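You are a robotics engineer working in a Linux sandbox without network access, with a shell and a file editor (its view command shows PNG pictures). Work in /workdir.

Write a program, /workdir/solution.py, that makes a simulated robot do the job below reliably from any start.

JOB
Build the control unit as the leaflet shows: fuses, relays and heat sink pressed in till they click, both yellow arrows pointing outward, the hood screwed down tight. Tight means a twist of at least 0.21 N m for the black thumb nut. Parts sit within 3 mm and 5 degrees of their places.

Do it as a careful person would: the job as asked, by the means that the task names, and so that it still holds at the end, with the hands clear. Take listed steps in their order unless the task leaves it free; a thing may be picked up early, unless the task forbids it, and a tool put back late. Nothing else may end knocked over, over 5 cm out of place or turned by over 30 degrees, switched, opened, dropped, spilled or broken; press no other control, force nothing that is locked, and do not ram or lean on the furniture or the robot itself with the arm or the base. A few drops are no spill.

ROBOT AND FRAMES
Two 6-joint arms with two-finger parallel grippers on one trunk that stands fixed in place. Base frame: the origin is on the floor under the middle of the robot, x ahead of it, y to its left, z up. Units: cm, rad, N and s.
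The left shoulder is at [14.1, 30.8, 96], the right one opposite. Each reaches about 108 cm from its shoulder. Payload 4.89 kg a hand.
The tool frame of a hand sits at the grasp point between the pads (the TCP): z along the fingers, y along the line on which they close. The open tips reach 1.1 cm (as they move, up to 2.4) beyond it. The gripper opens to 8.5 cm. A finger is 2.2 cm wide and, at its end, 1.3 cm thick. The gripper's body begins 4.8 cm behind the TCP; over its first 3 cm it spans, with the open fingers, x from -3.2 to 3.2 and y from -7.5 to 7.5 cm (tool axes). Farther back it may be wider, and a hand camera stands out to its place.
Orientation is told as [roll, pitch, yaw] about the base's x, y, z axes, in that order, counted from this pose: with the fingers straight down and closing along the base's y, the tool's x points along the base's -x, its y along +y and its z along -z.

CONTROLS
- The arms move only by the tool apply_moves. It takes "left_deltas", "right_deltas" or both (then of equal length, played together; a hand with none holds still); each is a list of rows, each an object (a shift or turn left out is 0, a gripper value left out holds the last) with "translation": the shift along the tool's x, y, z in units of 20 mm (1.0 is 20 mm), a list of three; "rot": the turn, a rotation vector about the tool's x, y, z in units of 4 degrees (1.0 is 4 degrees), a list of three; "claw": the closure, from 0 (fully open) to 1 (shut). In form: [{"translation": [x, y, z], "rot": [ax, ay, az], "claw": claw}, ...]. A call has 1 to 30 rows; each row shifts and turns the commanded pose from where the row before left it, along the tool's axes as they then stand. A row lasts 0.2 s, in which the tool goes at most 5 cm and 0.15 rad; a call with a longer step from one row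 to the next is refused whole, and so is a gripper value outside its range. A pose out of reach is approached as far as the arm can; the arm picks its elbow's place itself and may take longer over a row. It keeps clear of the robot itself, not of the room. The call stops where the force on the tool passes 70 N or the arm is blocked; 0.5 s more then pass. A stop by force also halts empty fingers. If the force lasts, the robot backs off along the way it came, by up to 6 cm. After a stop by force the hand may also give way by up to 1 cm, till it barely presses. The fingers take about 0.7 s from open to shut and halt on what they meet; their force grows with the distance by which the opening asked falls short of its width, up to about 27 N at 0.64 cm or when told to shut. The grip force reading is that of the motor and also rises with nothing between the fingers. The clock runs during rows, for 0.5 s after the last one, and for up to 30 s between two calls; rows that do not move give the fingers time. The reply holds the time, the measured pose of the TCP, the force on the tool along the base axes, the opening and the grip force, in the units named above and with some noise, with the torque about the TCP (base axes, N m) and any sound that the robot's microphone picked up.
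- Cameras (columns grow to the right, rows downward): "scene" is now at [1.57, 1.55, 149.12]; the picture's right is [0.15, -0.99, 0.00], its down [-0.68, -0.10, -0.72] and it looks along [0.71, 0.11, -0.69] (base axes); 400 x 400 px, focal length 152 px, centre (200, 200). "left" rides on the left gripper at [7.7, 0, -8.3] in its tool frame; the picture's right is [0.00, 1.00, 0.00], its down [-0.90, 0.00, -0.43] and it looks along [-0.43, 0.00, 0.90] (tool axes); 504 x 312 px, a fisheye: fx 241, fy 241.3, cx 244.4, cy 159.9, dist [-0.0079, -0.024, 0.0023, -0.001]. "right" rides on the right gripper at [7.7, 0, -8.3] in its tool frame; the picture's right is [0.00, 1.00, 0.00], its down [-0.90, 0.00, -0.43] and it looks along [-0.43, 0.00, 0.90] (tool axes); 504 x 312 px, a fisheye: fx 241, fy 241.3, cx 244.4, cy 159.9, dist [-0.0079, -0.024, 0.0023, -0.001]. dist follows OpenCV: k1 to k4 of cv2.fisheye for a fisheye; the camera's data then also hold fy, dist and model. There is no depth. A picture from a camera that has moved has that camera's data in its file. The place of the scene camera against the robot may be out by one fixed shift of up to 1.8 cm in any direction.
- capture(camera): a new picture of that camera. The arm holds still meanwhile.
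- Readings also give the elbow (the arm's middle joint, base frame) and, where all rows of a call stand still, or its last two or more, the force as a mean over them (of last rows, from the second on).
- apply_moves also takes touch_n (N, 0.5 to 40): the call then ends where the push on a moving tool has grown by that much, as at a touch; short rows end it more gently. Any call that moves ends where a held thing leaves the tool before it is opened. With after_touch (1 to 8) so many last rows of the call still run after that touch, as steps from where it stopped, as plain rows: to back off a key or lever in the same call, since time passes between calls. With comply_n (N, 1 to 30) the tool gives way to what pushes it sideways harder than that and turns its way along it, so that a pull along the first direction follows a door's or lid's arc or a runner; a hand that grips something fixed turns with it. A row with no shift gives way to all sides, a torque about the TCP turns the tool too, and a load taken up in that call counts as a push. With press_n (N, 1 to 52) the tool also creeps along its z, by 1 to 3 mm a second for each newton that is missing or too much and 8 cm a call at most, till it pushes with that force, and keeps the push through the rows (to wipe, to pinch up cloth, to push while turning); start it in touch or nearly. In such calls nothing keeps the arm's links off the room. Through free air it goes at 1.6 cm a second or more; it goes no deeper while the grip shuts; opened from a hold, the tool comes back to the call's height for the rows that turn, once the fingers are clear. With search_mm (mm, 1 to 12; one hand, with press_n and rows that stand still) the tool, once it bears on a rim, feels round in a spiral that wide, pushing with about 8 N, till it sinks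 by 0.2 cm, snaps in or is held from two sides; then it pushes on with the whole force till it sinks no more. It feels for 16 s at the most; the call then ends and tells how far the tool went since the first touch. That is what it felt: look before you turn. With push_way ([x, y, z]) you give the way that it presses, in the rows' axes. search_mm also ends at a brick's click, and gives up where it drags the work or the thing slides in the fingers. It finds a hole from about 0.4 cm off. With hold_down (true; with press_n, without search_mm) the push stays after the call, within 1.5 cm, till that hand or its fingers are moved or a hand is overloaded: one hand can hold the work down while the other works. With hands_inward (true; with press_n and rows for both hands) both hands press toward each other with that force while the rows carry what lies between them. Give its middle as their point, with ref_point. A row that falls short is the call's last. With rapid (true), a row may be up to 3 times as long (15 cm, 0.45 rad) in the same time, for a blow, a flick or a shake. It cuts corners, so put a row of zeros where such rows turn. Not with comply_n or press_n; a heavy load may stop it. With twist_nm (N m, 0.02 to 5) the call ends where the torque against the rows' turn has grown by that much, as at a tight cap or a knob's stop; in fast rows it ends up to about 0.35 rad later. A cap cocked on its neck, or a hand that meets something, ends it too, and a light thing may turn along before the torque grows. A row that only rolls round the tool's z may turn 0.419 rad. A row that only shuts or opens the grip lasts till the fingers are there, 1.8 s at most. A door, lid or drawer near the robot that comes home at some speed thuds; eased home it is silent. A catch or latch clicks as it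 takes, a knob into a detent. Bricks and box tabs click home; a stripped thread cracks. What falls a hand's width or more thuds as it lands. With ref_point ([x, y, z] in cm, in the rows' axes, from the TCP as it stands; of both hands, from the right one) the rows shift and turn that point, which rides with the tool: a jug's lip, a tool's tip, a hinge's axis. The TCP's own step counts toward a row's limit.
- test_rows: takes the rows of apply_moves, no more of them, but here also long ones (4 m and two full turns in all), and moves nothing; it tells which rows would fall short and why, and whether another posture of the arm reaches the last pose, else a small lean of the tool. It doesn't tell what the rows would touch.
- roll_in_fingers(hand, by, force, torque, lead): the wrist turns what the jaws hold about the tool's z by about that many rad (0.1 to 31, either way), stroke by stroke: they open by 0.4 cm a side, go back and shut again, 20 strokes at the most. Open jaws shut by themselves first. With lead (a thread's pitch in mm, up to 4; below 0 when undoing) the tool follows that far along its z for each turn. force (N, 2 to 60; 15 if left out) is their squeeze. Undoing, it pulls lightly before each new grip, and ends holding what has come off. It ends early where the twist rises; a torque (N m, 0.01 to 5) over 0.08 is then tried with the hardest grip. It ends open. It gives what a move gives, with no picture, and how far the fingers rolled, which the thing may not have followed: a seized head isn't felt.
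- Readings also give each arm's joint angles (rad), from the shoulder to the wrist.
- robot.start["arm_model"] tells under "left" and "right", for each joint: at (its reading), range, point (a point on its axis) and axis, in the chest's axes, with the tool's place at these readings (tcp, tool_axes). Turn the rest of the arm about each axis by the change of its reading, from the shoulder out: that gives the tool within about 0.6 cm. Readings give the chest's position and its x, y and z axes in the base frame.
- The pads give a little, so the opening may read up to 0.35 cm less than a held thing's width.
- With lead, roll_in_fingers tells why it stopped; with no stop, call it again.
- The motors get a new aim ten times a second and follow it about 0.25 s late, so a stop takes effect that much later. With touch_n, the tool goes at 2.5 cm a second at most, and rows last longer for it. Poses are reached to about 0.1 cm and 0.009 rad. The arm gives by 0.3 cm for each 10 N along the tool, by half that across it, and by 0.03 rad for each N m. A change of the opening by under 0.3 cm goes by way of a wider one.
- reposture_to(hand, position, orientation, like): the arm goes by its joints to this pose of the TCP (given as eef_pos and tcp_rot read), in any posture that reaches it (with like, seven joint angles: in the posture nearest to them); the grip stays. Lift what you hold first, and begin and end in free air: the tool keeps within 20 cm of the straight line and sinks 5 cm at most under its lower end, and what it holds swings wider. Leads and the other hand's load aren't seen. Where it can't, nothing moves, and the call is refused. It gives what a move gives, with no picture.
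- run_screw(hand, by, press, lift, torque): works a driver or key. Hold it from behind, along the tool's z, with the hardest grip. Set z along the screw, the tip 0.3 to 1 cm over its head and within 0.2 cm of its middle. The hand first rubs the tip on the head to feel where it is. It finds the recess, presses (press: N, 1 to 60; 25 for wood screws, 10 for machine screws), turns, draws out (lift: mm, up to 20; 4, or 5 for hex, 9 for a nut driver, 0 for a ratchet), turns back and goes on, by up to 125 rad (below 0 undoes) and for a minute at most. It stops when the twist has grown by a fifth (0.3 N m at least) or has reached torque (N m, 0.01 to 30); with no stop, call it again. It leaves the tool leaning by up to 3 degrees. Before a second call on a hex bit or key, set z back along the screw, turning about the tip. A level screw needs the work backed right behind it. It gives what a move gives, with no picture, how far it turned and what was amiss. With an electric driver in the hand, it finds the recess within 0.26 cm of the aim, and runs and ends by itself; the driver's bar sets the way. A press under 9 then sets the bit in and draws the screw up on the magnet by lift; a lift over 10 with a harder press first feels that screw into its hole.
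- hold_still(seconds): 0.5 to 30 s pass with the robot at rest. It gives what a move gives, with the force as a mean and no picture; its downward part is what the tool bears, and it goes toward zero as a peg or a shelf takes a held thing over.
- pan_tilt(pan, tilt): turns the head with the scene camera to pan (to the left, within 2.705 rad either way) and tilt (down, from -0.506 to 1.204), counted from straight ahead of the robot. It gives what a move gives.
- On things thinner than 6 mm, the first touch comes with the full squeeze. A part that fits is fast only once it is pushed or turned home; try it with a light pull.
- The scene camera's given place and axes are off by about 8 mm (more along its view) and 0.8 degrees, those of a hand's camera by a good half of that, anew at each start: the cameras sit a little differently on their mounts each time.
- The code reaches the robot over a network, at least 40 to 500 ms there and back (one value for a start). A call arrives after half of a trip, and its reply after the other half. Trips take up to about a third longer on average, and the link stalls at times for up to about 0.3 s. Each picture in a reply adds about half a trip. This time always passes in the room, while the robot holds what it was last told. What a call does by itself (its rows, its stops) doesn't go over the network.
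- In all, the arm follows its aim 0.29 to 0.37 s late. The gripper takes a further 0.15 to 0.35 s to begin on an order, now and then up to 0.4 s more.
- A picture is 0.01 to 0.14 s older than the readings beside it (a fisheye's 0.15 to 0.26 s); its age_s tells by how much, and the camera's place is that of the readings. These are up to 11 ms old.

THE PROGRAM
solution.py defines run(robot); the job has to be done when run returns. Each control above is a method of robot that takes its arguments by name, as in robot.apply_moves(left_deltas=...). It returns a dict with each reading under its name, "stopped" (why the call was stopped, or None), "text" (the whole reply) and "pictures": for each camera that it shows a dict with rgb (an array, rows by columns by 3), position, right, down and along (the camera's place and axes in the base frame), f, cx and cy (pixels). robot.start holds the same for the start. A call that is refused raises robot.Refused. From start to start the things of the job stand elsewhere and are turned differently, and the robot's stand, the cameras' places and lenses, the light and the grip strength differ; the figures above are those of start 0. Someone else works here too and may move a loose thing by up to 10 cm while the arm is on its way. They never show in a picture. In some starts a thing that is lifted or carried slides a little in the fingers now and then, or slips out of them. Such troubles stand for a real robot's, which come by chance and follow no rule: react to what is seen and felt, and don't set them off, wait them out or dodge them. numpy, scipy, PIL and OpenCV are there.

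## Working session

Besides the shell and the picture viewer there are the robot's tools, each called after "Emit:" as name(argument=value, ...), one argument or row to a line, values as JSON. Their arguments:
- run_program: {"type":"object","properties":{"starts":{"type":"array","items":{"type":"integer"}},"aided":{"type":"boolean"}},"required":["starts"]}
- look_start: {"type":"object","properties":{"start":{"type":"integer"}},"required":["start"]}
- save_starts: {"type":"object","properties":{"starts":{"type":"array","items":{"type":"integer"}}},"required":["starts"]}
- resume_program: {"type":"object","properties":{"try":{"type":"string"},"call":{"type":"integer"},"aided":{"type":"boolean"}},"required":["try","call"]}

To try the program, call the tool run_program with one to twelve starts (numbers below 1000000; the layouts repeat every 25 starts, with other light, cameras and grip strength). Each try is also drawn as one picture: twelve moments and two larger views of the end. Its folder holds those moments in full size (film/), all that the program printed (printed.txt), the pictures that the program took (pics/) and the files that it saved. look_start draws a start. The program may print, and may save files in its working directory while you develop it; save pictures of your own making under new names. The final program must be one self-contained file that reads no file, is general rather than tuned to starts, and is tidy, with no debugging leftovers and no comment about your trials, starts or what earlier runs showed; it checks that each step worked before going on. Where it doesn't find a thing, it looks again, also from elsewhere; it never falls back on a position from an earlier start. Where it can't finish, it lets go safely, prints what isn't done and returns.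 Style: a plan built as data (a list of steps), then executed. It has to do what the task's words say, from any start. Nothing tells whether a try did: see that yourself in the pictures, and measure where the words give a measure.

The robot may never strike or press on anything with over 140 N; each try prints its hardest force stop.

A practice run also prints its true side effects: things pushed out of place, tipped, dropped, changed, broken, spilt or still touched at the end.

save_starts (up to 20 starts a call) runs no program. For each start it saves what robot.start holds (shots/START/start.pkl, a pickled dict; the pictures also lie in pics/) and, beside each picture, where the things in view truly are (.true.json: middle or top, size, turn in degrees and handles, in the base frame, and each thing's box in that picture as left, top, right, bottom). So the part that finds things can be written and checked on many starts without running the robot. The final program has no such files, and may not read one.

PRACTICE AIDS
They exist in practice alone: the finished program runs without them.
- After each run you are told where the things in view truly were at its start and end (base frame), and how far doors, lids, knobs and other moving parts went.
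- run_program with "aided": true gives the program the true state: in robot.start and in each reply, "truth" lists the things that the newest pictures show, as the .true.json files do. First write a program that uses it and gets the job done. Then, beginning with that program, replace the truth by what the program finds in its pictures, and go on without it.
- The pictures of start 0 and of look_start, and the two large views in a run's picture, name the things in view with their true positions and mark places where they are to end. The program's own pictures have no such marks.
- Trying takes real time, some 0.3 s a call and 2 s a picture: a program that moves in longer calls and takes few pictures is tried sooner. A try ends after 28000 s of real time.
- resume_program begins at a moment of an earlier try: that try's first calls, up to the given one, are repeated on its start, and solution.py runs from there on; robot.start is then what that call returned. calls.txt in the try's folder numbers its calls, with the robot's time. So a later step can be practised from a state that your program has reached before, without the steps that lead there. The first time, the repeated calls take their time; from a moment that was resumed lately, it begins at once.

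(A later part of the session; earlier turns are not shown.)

```bash
cd /workdir && cat src/d_vision.py src/e_arm.py
```

```text
# ---------------------------------------------------------------- pictures

def camera_frame(picture):
    u, _, v = np.linalg.svd(np.array([picture["right"], picture["down"], picture["along"]]).T)
    return frame(picture["position"], u @ v)


def sample(image, uv):
    uv = uv.astype(np.float32)
    return cv2.remap(image, uv[..., 0], uv[..., 1], cv2.INTER_LINEAR)


class View:
    """A picture of a hand camera, with the hand's pose and opening when it was taken."""

    def __init__(self, arm, picture):
        self.arm, self.data, self.opening = arm, picture, arm.opening
        self.given = camera_frame(picture)
        self.tool = self.given @ inv(CAMERA_MOUNT)
        self.image = cv2.GaussianBlur(np.asarray(picture["rgb"], np.float32), (0, 0), 0.6)
        self.centre = np.array([picture["cx"], picture["cy"]])
        self.focus = np.array([picture["f"], picture["fy"]])
        self.colours = None

    @property
    def camera(self):
        return self.given @ self.arm.lens

    def _stretch(self, angle):
        return np.polyval([*self.data["dist"][::-1], 1], angle ** 2)

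    def project(self, points, camera=None):
        q = put(inv(self.camera if camera is None else camera), points)
        off_axis = np.maximum(np.hypot(q[..., 0], q[..., 1]), 1e-9)
        angle = np.minimum(np.arctan2(off_axis, q[..., 2]), 1.5)
        return self.centre + self.focus * q[..., :2] * (angle * self._stretch(angle) / off_axis)[..., None]

    def rays(self, uv):
        plane = (np.asarray(uv, float) - self.centre) / self.focus
        angle = bent = np.maximum(np.linalg.norm(plane, axis=-1, keepdims=True), 1e-9)
        for _ in range(6):
            angle = bent / self._stretch(angle)
        return np.concatenate([plane * np.sin(angle) / bent, np.cos(angle)], -1) @ self.camera[:3, :3].T

    def on_level(self, uv, z):
        rays, eye = self.rays(uv), self.camera[:3, 3]
        return eye + rays * (z - eye[2]) / np.minimum(rays[..., 2:], -1e-3)

    def scale(self, point):
        """Pixels to the cm at that point."""
        return self.focus[0] / np.linalg.norm(point - self.camera[:3, 3])

    def inside(self, uv):
        return (np.linalg.norm(uv - self.centre, axis=-1) < 232) & (uv[..., 1] > 4) & (uv[..., 1] < len(self.image) - 6)

    def hidden(self, points, others, grow=0.15):
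        """Which points the fingers or other things cover."""
        covered = np.zeros(len(points), bool)
        fingers = finger_shape(round(self.opening * 10))
        for shape, pose in [(fingers, self.tool)] + [(thing.shape, thing.pose) for thing in others]:
            back = inv(pose)
            covered |= shape.hides(put(back, points), put(back, self.camera[:3, 3]), grow if shape is fingers else -0.02)
        return covered

    def grid(self, step):
        rows, columns = self.image.shape[:2]
        return np.stack(np.meshgrid(np.arange(0, columns, step), np.arange(0, rows, step)), -1) + (step - 1) / 2

    def enlarge(self, mask):
        return cv2.resize(mask.astype(np.uint8), self.image.shape[1::-1], interpolation=cv2.INTER_NEAREST) > 0

    def directions(self):
        """For each pixel, the doubled angle of the colour gradient, scaled by how surely there is an edge."""
        gx, gy = (cv2.Sobel(self.image, cv2.CV_32F, i, 1 - i, scale=1 / 8) for i in (1, 0))
        xx, yy, xy = (gx * gx).sum(2), (gy * gy).sum(2), (gx * gy).sum(2)
        floor = cv2.GaussianBlur(xx + yy, (0, 0), 2.0) * 0.5 + 20
        return np.dstack([xx - yy, 2 * xy]) / (xx + yy + floor)[..., None]

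    def edge_offsets(self, uv, normals, reach):
        """How far along each normal the nearest clear edge lies, and how much to trust it."""
        steps = np.arange(-reach - 1, reach + 1.01, 0.5)
        line = uv[:, None] + normals[:, None] * steps[:, None]
        profile = sum(sample(self.image, line + side * normals[:, None, ::-1] * (1, -1)) for side in (-0.7, 0, 0.7)) / 3
        slope = np.linalg.norm(profile[:, 2:] - profile[:, :-2], axis=2)
        before, peak, after, steps = slope[:, :-2], slope[:, 1:-1], slope[:, 2:], steps[2:-2]
        merit = np.where((peak >= before) & (peak > after), peak * np.exp(-0.5 * (steps / (0.6 * reach)) ** 2), 0)
        best = np.arange(len(uv)), merit.argmax(1)
        before, peak, after = before[best], peak[best], after[best]
        offsets = steps[best[1]] + 0.25 * (before - after) / np.minimum(before - 2 * peak + after, -1e-6)
        found = merit[best] > 0
        return np.where(found, offsets, 0), np.clip((peak - 3) / 15, 0, 1) * found


def visible_edges(shape, pose, view, others=(), spacing=0.0):
    """The shape's edge points that this view shows, with their pixels and normals in the picture."""
    eye = put(inv(pose), view.camera[:3, 3])
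    stride = max(1, int(spacing / shape.gap / view.scale(pose[:3, 3])))
    points, tangents = (part[::stride] for part in shape.edges(eye))
    uv = view.project(put(pose, points))
    along = view.project(put(pose, points + 0.01 * tangents)) - uv
    length = np.linalg.norm(along, axis=1)
    keep = view.inside(uv) & (length > 0.0025 * view.scale(pose[:3, 3]))
    if keep.any():
        keep[keep] = ~shape.hides(points[keep], eye) & ~view.hidden(put(pose, points[keep]), others)
    return points[keep], uv[keep], along[keep, ::-1] * (1, -1) / length[keep, None]


def scan(shape, poses, views, reach, others=(), ways=((1, 0, 0), (0, 1, 0))):
    """Of these poses, each shifted by up to reach along two ways, the one whose edges match best, and that match."""
    scale = max(view.scale(poses[0][:3, 3]) for view in views)
    count = min(int(reach * scale + 0.99), 16)
    steps = np.arange(-count, count + 1) * reach / max(count, 1)
    shifts = np.stack(np.meshgrid(steps, steps), -1).reshape(-1, 2)
    ways = np.asarray(ways, float)
    best = -1.0, poses[0]
    for pose in poses:
        total, seen = np.zeros(len(shifts)), 6
        for view in views:
            points, uv, normals = visible_edges(shape, pose, view, others, spacing=2.5)
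            if len(points):
                drift = np.stack([view.project(put(pose, points) + 0.1 * way) - uv for way in ways]) * 10
                field = sample(view.directions, uv + np.tensordot(shifts, drift, 1))
                doubled = np.c_[normals[:, 0] ** 2 - normals[:, 1] ** 2, 2 * normals[:, 0] * normals[:, 1]]
                total += field.reshape(len(shifts), -1) @ doubled.ravel()
                seen += len(points)
        if total.max() / seen > best[0]:
            best = total.max() / seen, frame(shifts[total.argmax()] @ ways) @ pose
    return best[1], best[0]


def match(shape, pose, views, others=()):
    return scan(shape, [pose], views, 0, others)[1]


def solve(shape, views, model, spread, others=(), reaches=(3, 2, 1.5)):
    """The parameters that lay the shape's edges on the pictures' edges.

    model(x, view) gives the thing's pose and the camera's; spread is how far each parameter may be from zero.
    """
    spread = np.asarray(spread, float)
    x, free = np.zeros(len(spread)), np.flatnonzero(spread)
    prior = spread[free] ** -2
    for reach in reaches:
        misses, slopes, trusts = [np.zeros(0)], [np.zeros((0, len(free)))], [np.zeros(0)]
        for view in views:
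            pose, camera = model(x, view)
            points, uv, normals = visible_edges(shape, view.camera @ inv(camera) @ pose, view, others)
            if len(points):
                offsets, trust = view.edge_offsets(uv, normals, reach)
                varied = [model(x + 1e-4 * np.eye(len(x))[i], view) for i in free]
                slopes.append(np.stack([((view.project(put(T, points), C) - uv) * normals).sum(1) for T, C in varied], 1) / 1e-4)
                misses.append(-offsets)
                trusts.append(trust)
        miss, slope, trust = np.concatenate(misses), np.vstack(slopes), np.concatenate(trusts)
        step = np.zeros(len(free))
        for _ in range(10):
            weight = trust / (1 + ((miss + slope @ step) / max(0.35, reach / 5)) ** 2) ** 1.5 / 0.5 ** 2
            step = -np.linalg.solve(slope.T @ (slope * weight[:, None]) + np.diag(prior), slope.T @ (weight * miss) + prior * x[free])
        x[free] += step
    return x


def refine(shape, pose, views, spread, others=(), about=None):
    """The pose fitted to the pictures; spread holds for shifts and turns along the axes of the frame about."""
    about = pose if about is None else about
    rest = inv(about) @ pose
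    return about @ nudge(solve(shape, views, lambda x, view: (about @ nudge(x) @ rest, view.camera), spread, others)) @ rest


# ---------------------------------------------------------------- the arms

class Trouble(Exception):
    """A step did not go as planned."""


class Arm:
    """One arm: its reach, its moves and its camera."""

    def __init__(self, robot, side):
        self.robot, self.side = robot, side
        model = robot.start["arm_model"][side]
        joints = np.array(model["point"]) + robot.start["chest position"]
        axes = np.array(model["axis"])
        tcp = np.array(model["tcp"]) + robot.start["chest position"]
        self.shoulder = joints[0]
        self.span = sum(np.linalg.norm(np.cross(joints[b] - joints[a], axes[1])) for a, b in ((1, 3), (3, 4)))
        self.sidestep = (joints[5] - joints[0]) @ axes[1]
        self.wrist_link = abs((joints[6] - joints[5]) @ axes[5])
        self.hand_length = abs((tcp - joints[5]) @ axes[6])
        self.lens = np.eye(4)             # the camera's true place against its given one
        self.calibrated = False
        self.bias = np.zeros(6)           # from the readings to the pose that the pictures give
        self.sounds = ""
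        self.note(robot.start)

    def note(self, reply):
        self.reply = reply
        axes = Rotation.from_euler("xyz", reply[self.side + "_tcp_rot"]).as_matrix() @ DOWN
        self.read_pose = frame(reply[self.side + "_eef_pos"], axes)
        self.pose = frame(self.read_pose[:3, 3] + self.bias[:3], turn(self.bias[3:]) @ axes)
        self.opening = reply[self.side + "_gripper_width"]
        self.force = np.array(reply[self.side + "_wrist_force"])
        self.sounds += " " + str(reply.get("sound") or "")
        return reply

    def posture(self, T):
        """The bearing of the arm's plane and the two wrist joints' places for the tool pose T."""
        outer = T[:3, 3] - self.hand_length * T[:3, 2]
        way = outer - self.shoulder
        bearing = np.arctan2(way[1], way[0]) - np.arcsin(np.clip(self.sidestep / np.hypot(way[0], way[1]), -1, 1))
        across = np.r_[unit(bearing + np.pi / 2), 0]
        link = np.cross(T[:3, 2], across)
        return bearing, outer, outer - self.wrist_link * link / np.linalg.norm(link)

    def roll(self, T):
        _, outer, inner = self.posture(T)
        link = (outer - inner) / self.wrist_link
        return np.arctan2(link @ T[:3, 1], -link @ T[:3, 0])

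    def spare_reach(self, T):
        """By how many cm the arm could stretch farther than to T; negative where T is out of reach."""
        stretch = np.sqrt(max(np.sum((self.posture(T)[2] - self.shoulder) ** 2) - self.sidestep ** 2, 0))
        return min(self.span - stretch, stretch - 22, (2.96 - abs(self.roll(T))) * 30)

    def between(self, start, goal, step, angle=0.13):
        """Poses along the straight way to goal; the wrist rolls the way round that its range allows."""
        (yaw0, lean0), (yaw1, lean1) = yaw_and_lean(start), yaw_and_lean(goal)
        expected = self.posture(goal)[0] - self.roll(goal) - self.posture(start)[0] + self.roll(start)
        swing = expected + wrap(yaw1 - yaw0 - expected)
        shift = goal[:3, 3] - start[:3, 3]
        count = max(1, int(np.ceil(max(np.linalg.norm(shift) / step, np.hypot(swing, np.linalg.norm(lean1 - lean0)) / angle))))
        return [frame(start[:3, 3] + shift * f, hand_axes(yaw0 + swing * f, lean0 + (lean1 - lean0) * f))
                for f in np.arange(1, count + 1) / count]

    def play(self, rows, **options):
        """Runs rows; tells why they were cut short, or None."""
        for first in range(0, len(rows), 30):
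            reply = self.note(self.robot.apply_moves(**{self.side + "_deltas": rows[first:first + 30]}, **options))
            short = [key for key in reply if "reach" in key]
            if reply["stopped"] or short:
                return reply["stopped"] or short[0]
        return None

    def rows_to(self, goals, step):
        rows, last = [], self.pose
        for goal in goals:
            for T in self.between(last, goal, step):
                change = inv(last) @ T
                rows.append({"translation": (change[:3, 3] / 2).tolist(),
                             "rot": (Rotation.from_matrix(change[:3, :3]).as_rotvec(degrees=True) / 4).tolist()})
                last = T
        return rows

    def move(self, *goals, step=4.0, rest=2, opening=None, **options):
        rows = self.rows_to(goals, step) + [{} for _ in range(rest)]
        if opening is not None:
            rows[0]["claw"] = float(np.clip(1 - opening / FULL_OPENING, 0, 1))
        return self.play(rows, **options)

    def grip(self, opening):
        self.play([{"claw": float(np.clip(1 - opening / FULL_OPENING, 0, 1))}, {}, {}])
        return self.opening

    def look(self):
        view = View(self, self.robot.capture(camera=self.side)["pictures"][self.side])
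        self.bias += 0.3 * (pose_error(self.read_pose, view.tool) - self.bias)
        self.pose = view.tool
        return view
```

```bash
cd /workdir && cat src/f_scene.py dev.py dl.py tl.py t5.py exp1.py
```

```text
# ---------------------------------------------------------------- what lies where

BENCH_HEIGHT = 74.0          # a first guess; the calibration measures it
FUSE_ON_REST = 1.26

# kind: (colour, least and greatest patch in cm2, height of the patch's middle, least edge match), large things first
SIGNS = {
    "chassis": ("grey", 120, 420, 0.6, 0.33),
    "hood": ("smoke", 110, 520, 4.0, 0.28),
    "board": ("green", 50, 200, 0.2, 0.33),
    "rest": ("grey", 30, 90, 0.2, 0.33),
    "inlet": ("blue", 4, 30, 1.9, 0.35),
    "relay": ("orange", 2.5, 17, 1.4, 0.35),
    "fan": ("black", 4, 40, 2.7, 0.35),
    "nut": ("black", 2.5, 12, 1.3, 0.38),
    "fuse": ("white", 1.0, 5.5, 0.9, 0.28),
    "sink": ("metal", 2.5, 18, 1.8, 0.2),
    "spacer": ("white", 0.25, 3.2, 1.0, 0.25),
}


def tint_of(image):
    """How much greener than red, and than blue, each pixel is (logarithms)."""
    logs = np.log(image + 8)
    return logs[..., 1:2] - logs[..., [0, 2]]


def patches(mask, close=3):
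    closed = cv2.morphologyEx(mask.astype(np.uint8), cv2.MORPH_CLOSE, np.ones((close, close)))
    count, labels, stats, middles = cv2.connectedComponentsWithStats(closed)
    return [(stats[i, cv2.CC_STAT_AREA], middles[i], labels, i) for i in range(1, count) if stats[i, cv2.CC_STAT_AREA] > 3]


def rectangle_of(points, z):
    """The frame (x along it, y away from the robot) and the size of the least rectangle round these points."""
    middle, size, angle = cv2.minAreaRect(points[:, :2].astype(np.float32))
    yaw = np.radians(angle) + (np.pi / 2 if size[0] < size[1] else 0)
    return flat(*middle, z, yaw if unit(yaw + np.pi / 2) @ middle > 0 else yaw + np.pi), np.sort(size)[::-1]


def find_bench(picture):
    """The green mat as the scene camera shows it, or None."""
    image = cv2.GaussianBlur(np.asarray(picture["rgb"], np.float32), (0, 0), 1.0)
    rows, columns = np.indices(image.shape[:2])
    camera = camera_frame(picture)
    rays = np.dstack([columns - picture["cx"], rows - picture["cy"], np.full(rows.shape, picture["f"])]) @ camera[:3, :3].T
    ground = camera[:2, 3] + rays[..., :2] * (BENCH_HEIGHT - camera[2, 3]) / np.minimum(rays[..., 2:], -0.1)
    near = (np.linalg.norm(ground, axis=2) < 160) & (image[..., 1] > 50)
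    tint = tint_of(image)
    tint -= np.median(tint[near], 0)
    green = near & (tint @ (1, 0.7) > 0.12) & (tint[..., 0] > 0.05) & (tint[..., 1] > -0.01)
    if green.sum() < 800:
        return None
    mat = near & (np.linalg.norm(tint - np.median(tint[green], 0), axis=2) < 0.075)
    pieces = patches(cv2.morphologyEx(mat.astype(np.uint8), cv2.MORPH_OPEN, np.ones((3, 3))), 1)
    largest = max([area for area, *_ in pieces], default=0)
    if largest < 500:
        return None
    return rectangle_of(ground[np.isin(pieces[0][2], [i for area, _, _, i in pieces if area > 0.08 * largest])], BENCH_HEIGHT)


def silhouette(view, thing, grow=0):
    points = thing.shape.edges(put(inv(thing.pose), view.camera[:3, 3]))[0]
    mask = np.zeros(view.image.shape[:2], np.uint8)
    cv2.fillConvexPoly(mask, cv2.convexHull(np.round(view.project(put(thing.pose, points))).astype(np.int32)), 1)
    return cv2.dilate(mask, np.ones((2 * grow + 1, 2 * grow + 1))) > 0


def turned(pose, angles):
    return [pose @ flat(0, 0, 0, angle) for angle in angles]


class Scene:
    """The bench and the things on it, as far as the pictures have shown them."""

    def __init__(self, bench, size):
        self.bench, self.size = bench, size
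        self.level = BENCH_HEIGHT
        self.things = []
        self.wall = bench @ flat(0, size[1] / 2 - 5, 0)

    def all(self, kind):
        return [thing for thing in self.things if thing.kind == kind]

    def loose(self, kind):
        return [thing for thing in self.all(kind) if not thing.fitted]

    def near(self, thing, distance=25):
        return [other for other in self.things if other is not thing and np.linalg.norm(other.place - thing.place) < distance]

    def inside_bench(self, points):
        """How far these points lie inside the mat's edges."""
        return (self.size / 2 - np.abs(put(inv(self.bench), points)[..., :2])).min(-1)

    def clearance(self, balls, ignore=()):
        """The least gap between these balls and the wall or any thing; the bench top is left to the caller."""
        middles, radii = balls[:, :3], balls[:, 3]
        gap = (-put(inv(self.wall), middles)[:, 1] - radii).min()
        for thing in self.things:
            if thing not in ignore:
                local = put(inv(thing.pose), middles)
                close = np.linalg.norm(np.maximum(np.abs(local) - thing.shape.extent, 0), axis=1) - radii < min(gap, 4)
                if close.any():
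                    gap = min(gap, (thing.shape.distance(local[close]) - radii[close]).min())
        return min(gap, 4)

    def colours(self, view):
        """Masks of the colours that matter, judged against the mat in the same picture."""
        if view.colours is None:
            grid = view.grid(3)
            ground = view.on_level(grid, self.level)
            clear = view.inside(grid) & (view.focus[0] / np.linalg.norm(ground - view.camera[:3, 3], axis=2) > 3.2)
            clear &= ~view.hidden(ground.reshape(-1, 3), (), 0.3).reshape(clear.shape)
            inward = self.inside_bench(ground)
            within, around = view.enlarge(clear & (inward > 0.5)), view.enlarge(clear & (inward > -3))
            tint, light = tint_of(view.image), np.log(view.image + 8).mean(2)
            greenness = tint @ (1, 0.7)
            mat = within & (greenness > 0.1) & (greenness < 0.5) & (view.image[..., 1] > 60)
            if mat.sum() < 500:
                view.colours = collections.defaultdict(lambda: np.zeros_like(mat))
                return view.colours
            usual = np.median(tint[mat & (greenness >= np.median(greenness[mat]))], 0)
            for _ in range(3):
                mat = view.enlarge(clear & (inward > -8)) & (np.linalg.norm(tint - usual, axis=2) < 0.06) & (view.image[..., 1] > 50)
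                usual = np.median(tint[mat], 0)
            red, blue = np.moveaxis(usual - tint, 2, 0)
            share = mat.astype(np.float32)
            light -= ((cv2.GaussianBlur(light * share, (0, 0), 10) + 1e-3 * np.median(light[mat]))
                      / (cv2.GaussianBlur(share, (0, 0), 10) + 1e-3))
            grey = (red > 0.075) & (red < 0.26) & (blue > -0.12) & (blue < 0.22)
            yellow = (red > 0.12) & (red < 0.42) & (blue < -0.3)
            view.colours = {
                "seen": around,
                "mat": mat & (np.abs(light) < 0.3),
                "grey": within & (grey | yellow),
                "metal": within & (red > -0.05) & (red < 0.26) & ((red > 0.05) | (light < -0.2)),
                "white": around & grey & (light > 0.07),
                "black": around & (light < -0.55) & (red > -0.07) & (np.abs(blue) < 0.3),
                "smoke": around & (np.abs(red) < 0.075) & (blue > 0.05) & (blue < 0.22),
                "green": around & (red < -0.1) & (blue < -0.02),
                "blue": around & (blue > 0.33),
                "orange": around & (red > 0.4) & (blue < -0.25),
            }
        return view.colours

    def measure_bench(self, views):
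        ground = [view.on_level(np.argwhere(cv2.erode(self.colours(view)["mat"].astype(np.uint8), np.ones((5, 5))))[::7, ::-1], self.level)
                  for view in views]
        ground = put(inv(self.bench), np.vstack(ground))
        if len(ground) > 1000:
            low, high = np.percentile(ground[:, :2], (0.02, 99.98), axis=0)
            self.bench, self.size = self.bench @ flat(*(low + high) / 2, 0), high - low + 1
        for view in views:
            view.colours = None

    def find_leaflet(self, views):
        """Takes the large white sheet's near edge for the foot of the leaflet."""
        ground = [view.on_level(np.argwhere(labels == i)[::3, ::-1], self.level) for view in views
                  for area, middle, labels, i in patches(self.colours(view)["white"], 5)
                  if area > 100 * view.scale(view.on_level(middle, self.level)) ** 2]
        ground = put(inv(self.bench), np.vstack(ground + [np.zeros((0, 3))]))
        ground = ground[ground[:, 1] > 0]
        if len(ground) > 300:
            foot = ground[ground[:, 1] < np.percentile(ground[:, 1], 0.5) + 6]
            pose = self.bench @ flat(np.percentile(foot[:, 0], (2, 98)).mean(), np.percentile(foot[:, 1], 2), 0)
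            pose = scan(SHAPES["leaflet"], turned(pose, np.arange(-0.16, 0.17, 0.02)), views, 3.5)[0]
            self.things.append(Thing("leaflet", refine(SHAPES["leaflet"], pose, views, (1, 1, 0, 0, 0, 0.05))))

    def track(self, thing, views, reach, swing=0.0, others=None):
        """The pose near the known one that fits these pictures best, and how well."""
        others = self.near(thing) if others is None else others
        step = 1.5 / (max(view.scale(thing.place) for view in views) * np.hypot(*thing.shape.extent[:2]))
        count = int(np.ceil(min(swing, thing.period / 2) / step))
        pose = scan(thing.shape, turned(thing.pose, np.arange(-count, count + 1) * step), views, reach, others)[0]
        pose = refine(thing.shape, pose, views, (0.3, 0.3, 0, 0, 0, 0.05 if thing.period else 0), others)
        return pose, match(thing.shape, pose, views, others)

    def share_in_view(self, thing, view, others):
        corners = put(thing.pose, thing.shape.points[::max(1, len(thing.shape.points) // 40)])
        return np.mean(view.inside(view.project(corners)) & ~view.hidden(corners, others))

    def resting_height(self, kind, place):
        if kind != "fuse":
            return self.level
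        on_rest = any((np.abs(put(inv(rest.pose), place)[:2]) < rest.shape.extent[:2]).all() for rest in self.all("rest"))
        return self.level + (FUSE_ON_REST if on_rest else 0.5)

    def review(self, thing, view, others):
        """Checks a known thing against a picture: moves it a little, or forgets it where the mat is bare."""
        scale = view.scale(thing.place)
        if scale < 4 or self.share_in_view(thing, view, others) < 0.75:
            return
        pose, quality = self.track(thing, [view], 0.5 if view.arm.calibrated and thing.detail > 7 else 1.3, 0.04, others)
        colours = self.colours(view)
        patch = silhouette(view, Thing(thing.kind, pose)) & colours["seen"]
        if quality > SIGNS[thing.kind][4] and (colours[SIGNS[thing.kind][0]] & patch).sum() > 0.15 * patch.sum():
            thing.evidence += quality
            if scale > min(thing.detail, 8):
                thing.pose, thing.detail = pose, scale
        elif scale > min(thing.detail, 8) or (colours["mat"] & patch).sum() > 0.85 * patch.sum():
            self.things.remove(thing)

    def discover(self, kind, view, larger):
        colour, least, most, height, wanted = SIGNS[kind]
        free = self.colours(view)[colour].copy()
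        for thing in larger + self.all(kind):
            if free.any() and (kind, thing.kind) != ("fuse", "rest"):
                free &= ~silhouette(view, thing, 3)
        for area, middle, labels, index in patches(free, 3 if least < 30 else 7):
            place = view.on_level(middle, self.level + height)
            scale = view.scale(place)
            if not least < area / scale ** 2 < most:
                continue
            thing = Thing(kind, flat(*place[:2], self.resting_height(kind, place)))
            if least >= 30:
                outline = rectangle_of(view.on_level(np.argwhere(labels == index)[:, ::-1], self.level + height), self.level)[0]
                starts = turned(outline, np.arange(0, thing.period, np.pi / (2 if kind == "rest" else 1)) + (np.pi / 2 if kind == "rest" else 0))
                tries = [self.track(Thing(kind, start), [view], 3.0, 0.25, larger) for start in starts]
                thing.pose, quality = max(tries, key=lambda result: result[1])
            else:
                thing.pose, quality = self.track(thing, [view], 0.4 + 0.3 * height, np.pi, larger)
            patch = silhouette(view, thing, 1)
            inner = ((labels == index) & patch).sum()
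            if quality > wanted and inner > 0.65 * area and inner > (0.2 if colour in ("white", "metal") else 0.35) * patch.sum():
                thing.evidence, thing.detail = quality, scale
                self.add(thing, larger)

    def add(self, thing, larger):
        """Enters a new thing, unless a better known one of the same or a larger kind stands there."""
        for other in self.things[:]:
            if {thing.kind, other.kind} != {"fuse", "rest"} and not other.fitted and (
                    other.covers(thing.place) or thing.covers(other.place)):
                if other in larger or other.kind == thing.kind:
                    return
                self.things.remove(other)
        self.things.append(thing)

    def notice(self, views):
        """Brings the list of things up to date with these pictures."""
        larger = [thing for thing in self.things if thing.fitted or thing.kind not in SIGNS]
        for kind in SIGNS:
            for view in views:
                for thing in self.loose(kind):
                    self.review(thing, view, larger)
                if kind not in ("chassis", "hood", "board", "rest") or not self.all(kind):
                    self.discover(kind, view, larger)
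            larger += self.loose(kind)


# ================= development logging (not part of the final program)
import pickle as _pk, time as _time, traceback as _tb
LOG = []; TRUTH = []
class Spy:
    def __init__(s, robot):
        s._r = robot; s.start = robot.start; s.Refused = robot.Refused; s.last = robot.start; s.n = 0; s.pics = 0; s.tag = ''; s.calls = []
    def __getattr__(s, name):
        f = getattr(s._r, name)
        def call(**kw):
            r = f(**kw); s.n += 1
            if name == 'capture':
                s.pics += 1
                p = r['pictures'][kw['camera']]
                LOG.append(dict(n=s.n, tag=s.tag, hand=kw['camera'], pic={k: v for k, v in p.items() if k != 'rgb'}, truth=r.get('truth'),
                                last={k: v for k, v in s.last.items() if k not in ('pictures', 'arm_model')}))
                s.truth = r.get('truth')
            else:
                s.last = r
                s.calls.append(dict(n=s.n, name=name, kw={k: (len(v) if 'deltas' in k else v) for k, v in kw.items()}, r={k: v for k, v in r.items() if k != 'pictures'}))
            return r
        return call
_run = run
def run(robot):
    global SPY
    SPY = Spy(robot); t0 = _time.time(); c0 = _time.process_time()
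    try:
        _run(SPY)
    except Exception:
        print(_tb.format_exc())
    finally:
        _pk.dump(dict(log=LOG, calls=SPY.calls, start={k: v for k, v in robot.start.items() if k != 'pictures'}), open('log.pkl', 'wb'))
        print('real %.0f s, cpu %.0f s, calls %d, pictures %d, clock %s' % (_time.time() - t0, _time.process_time() - c0, SPY.n, SPY.pics, SPY.last.get('clock')))
import pickle,glob,cv2,numpy as np,os
def load(run):
    if not os.path.isdir(run): run=glob.glob('/workdir/runs/'+run+'*')[0]
    d=pickle.load(open(run+'/log.pkl','rb'))
    fs=[f for f in sorted(glob.glob(run+'/pics/*.png'),key=lambda f:int(os.path.basename(f).split('_')[0])) if not os.path.basename(f).startswith('000')]
    for l,f in zip(d['log'],fs):
        assert l['hand'] in os.path.basename(f),(f,l['hand'])
        l['pic']['rgb']=np.ascontiguousarray(cv2.imread(f)[...,::-1]); l['file']=f
    return d
def m(ims,out,cols=3):
    ims=list(ims)
    while len(ims)%cols: ims.append(ims[0]*0)
    cv2.imwrite(out,np.vstack([np.hstack(ims[i:i+cols]) for i in range(0,len(ims),cols)])[...,::-1])
import glob,pickle,json,sys,time
for f in sorted(glob.glob('/workdir/src/*.py')): exec(compile(open(f).read(),f,'exec'))
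from dl import load,m
np.set_printoptions(precision=3,suppress=True,linewidth=200)
class FakeArm:
    def __init__(s,lens=None): s.lens=np.eye(4) if lens is None else nudge(np.array(lens)); s.opening=8.5; s.calibrated=lens is not None
def mkview(l,arms):
    a=arms[l['hand']]; a.opening=l['last'][l['hand']+'_gripper_width']; v=View(a,l['pic']); v.log=l; return v
NAMES={'board':'control board','spacer':'white spacer','fan':'cooling fan','inlet':'mains inlet','hood':'clear hood','fuse':'cartridge fuse','relay':'plug-in relay','sink':'heat sink','nut':'black thumb nut','rest':'fuse rest','chassis':'steel chassis','leaflet':'leaflet'}
KIND={v:k for k,v in NAMES.items()}
def truthing(t):
    k=KIND.get(t['name'])
    if not k: return None
    T=flat(*t['centre'][:2],t['centre'][2] if k=='fuse' else t['foot_top_z'][0],np.radians(t['yaw']))
    if k=='leaflet': T=T@flat(0,-9.65,0)
    return Thing(k,T)
def draw(view,things,size=None,S=500,others=(),at=None):
    uvs=[visible_edges(t.shape,t.pose,view,[o for o in others if o is not t])[1] for t in things]; uv=np.vstack(uvs+[np.zeros((0,2))])
    if at is not None: c=np.array(at); h=size
    elif len(uv): c=(uv.min(0)+uv.max(0))/2; h=size or (np.ptp(uv,axis=0).max()/2+8)
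    else: c=view.centre; h=160
    f=S/(2*h); M=np.array([[f,0,S/2-f*c[0]],[0,f,S/2-f*c[1]]])
    im=cv2.warpAffine(view.data['rgb'],M,(S,S),flags=cv2.INTER_CUBIC)
    for k,uv in enumerate(uvs):
        for a in uv@M[:,:2].T+M[:,2]: cv2.circle(im,tuple(map(int,np.round(a))),1,[(255,0,0),(0,255,255),(255,0,255)][k%3],-1)
    return im

def report(scene,truth):
    T=[t for t in map(truthing,truth) if t]; used=set(); out=[]
    for t in scene.things:
        c=[(np.linalg.norm(t.place[:2]-u.place[:2]),i) for i,u in enumerate(T) if u.kind==t.kind]
        d,i=min(c) if c else (99,0)
        if d<2.5:
            used.add(i); out.append('%s %.1f/%.0f e%.1f'%(t.kind,d,np.degrees(wrap(heading(t.pose)-heading(T[i].pose)+(np.pi if t.kind=='fan' else 0),t.period or 1e-9)),t.evidence))
        else: out.append('**FALSE %s %s e%.2f'%(t.kind,t.place.round(1),t.evidence))
    out+=['**MISSED %s %s'%(u.kind,u.place.round(1)) for i,u in enumerate(T) if i not in used]
    return '; '.join(out)
def alltruth(L):
    seen={}
    for l in L:
        for t in l['truth'] or []: seen[(t['name'],round(t['centre'][0]),round(t['centre'][1]))]=t
    return list(seen.values())
from tl import *
ims=[]
for run,s,sel in (('009_start7',7,(1,4,10,7)),('009_start2',2,(4,8,9,10,11))):
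    L=load(run)['log']; arms={'left':FakeArm(),'right':FakeArm()}
    V=[mkview(L[i],arms) for i in sel]
    t0=time.time()
    sc=Scene(*find_bench(pickle.load(open(f'shots/{s}/start.pkl','rb'))['pictures']['scene']))
    sc.measure_bench(V); print(sc.bench[:3,3],sc.size,time.time()-t0)
    sc.find_leaflet(V); print(time.time()-t0)
    sc.notice(V); print(time.time()-t0)
    print(report(sc,alltruth(L[:12])))
    ims+=[draw(v,sc.things,230,640,at=(244,160))[100:540] for v in V[:3]]
m(ims,'/tmp/a.png',3)
class View:
    def __init__(s, arm, p):
        R=np.array([p['right'],p['down'],p['along']]).T; U,_,V=np.linalg.svd(R)
        s.tool=frame(p['position'],U@V)@inv(CAMERA_MOUNT)
def run(robot):
    arms=[Arm(robot,s) for s in ('left','right')]
    seen={}
    def look(a,tag):
        robot.tag=tag; a.look()
        for t in robot.truth or []: seen[(t['name'],round(t['centre'][0]),round(t['centre'][1]))]=t
    park={}
    for a in arms:
        sg=1 if a.side=='left' else -1
        up=a.pose.copy(); up[2,3]=112
        park[a]=frame((48,sg*62,112),hand_axes(0))
        print(a.move(up,park[a]))
    for a in arms:
        sg=1 if a.side=='left' else -1
        for x,y,lean in [(56,50,0),(70,55,.1),(83,48,.26),(83,14,.26),(70,20,.1),(56,14,0)]:
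            T=frame((x,sg*y,112),hand_axes(0,(lean,0)))
            r=a.move(T,rest=3); 
            if r: print(r,a.spare_reach(T))
            look(a,'survey')
        print(a.roll(a.pose),a.reply[a.side+'_joint angles'])
        a.move(park[a])
    for t in seen.values(): print(t['name'],t['centre'],t['yaw'])
    ch=[t for t in seen.values() if 'chassis' in t['name']][0]
    C=flat(*ch['centre'][:2],74,np.radians(ch['yaw']))
    a=max(arms,key=lambda a:a.spare_reach(frame(C[:3,3],hand_axes(0))))
    b=np.arctan2(*(C[:2,3]-a.shoulder[:2])[::-1])
    def aim(P,dist,yaw,lean):
        R=hand_axes(yaw,lean); M=frame((0,0,0),R)@CAMERA_MOUNT
        return frame(np.asarray(P)-M[:3,2]*dist-M[:3,3],R)
    for yaw,lean,d in [(0,-.3,24),(0,.3,24),(1.6,0.1,25),(2.7,0.1,25),(-1.6,0.1,25),(-1.0,-.3,24)]:
        T=aim(C[:3,3],d,b+yaw,lean*unit(b+yaw))
        print(T[:3,3].round(1),a.spare_reach(T).round(1),a.move(T,rest=3),a.roll(a.pose).round(3),a.reply[a.side+'_joint angles'][-1]); look(a,'calib')
    cur=a
    for t in sorted(seen.values(),key=lambda t:-t['centre'][1]):
        if 'chassis' in t['name']: continue
        P=np.array(t['centre']); P[2]=74
        opts=[]
        for a in arms:
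            b=np.arctan2(*(P[:2]-a.shoulder[:2])[::-1])
            for lean in (0,.15,.3,.45,.6):
                T=aim(P,30 if 'hood' in t['name'] else 21,b,lean*unit(b))
                if a.spare_reach(T)>1: opts.append((lean+(a is not cur)*.2,a.side,T,a))
        if not opts: print('no view of',t['name']); continue
        _,_,T,a=min(opts,key=lambda o:o[:2])
        if a is not cur:
            up=cur.pose.copy(); up[2,3]=max(up[2,3],95); cur.move(up,park[cur]); cur=a
        if T[2,3]<86.5: T[2,3]=86.5
        r=a.move(T,rest=3)
        if r: print(t['name'],r)
        look(a,'near '+t['name'])
```

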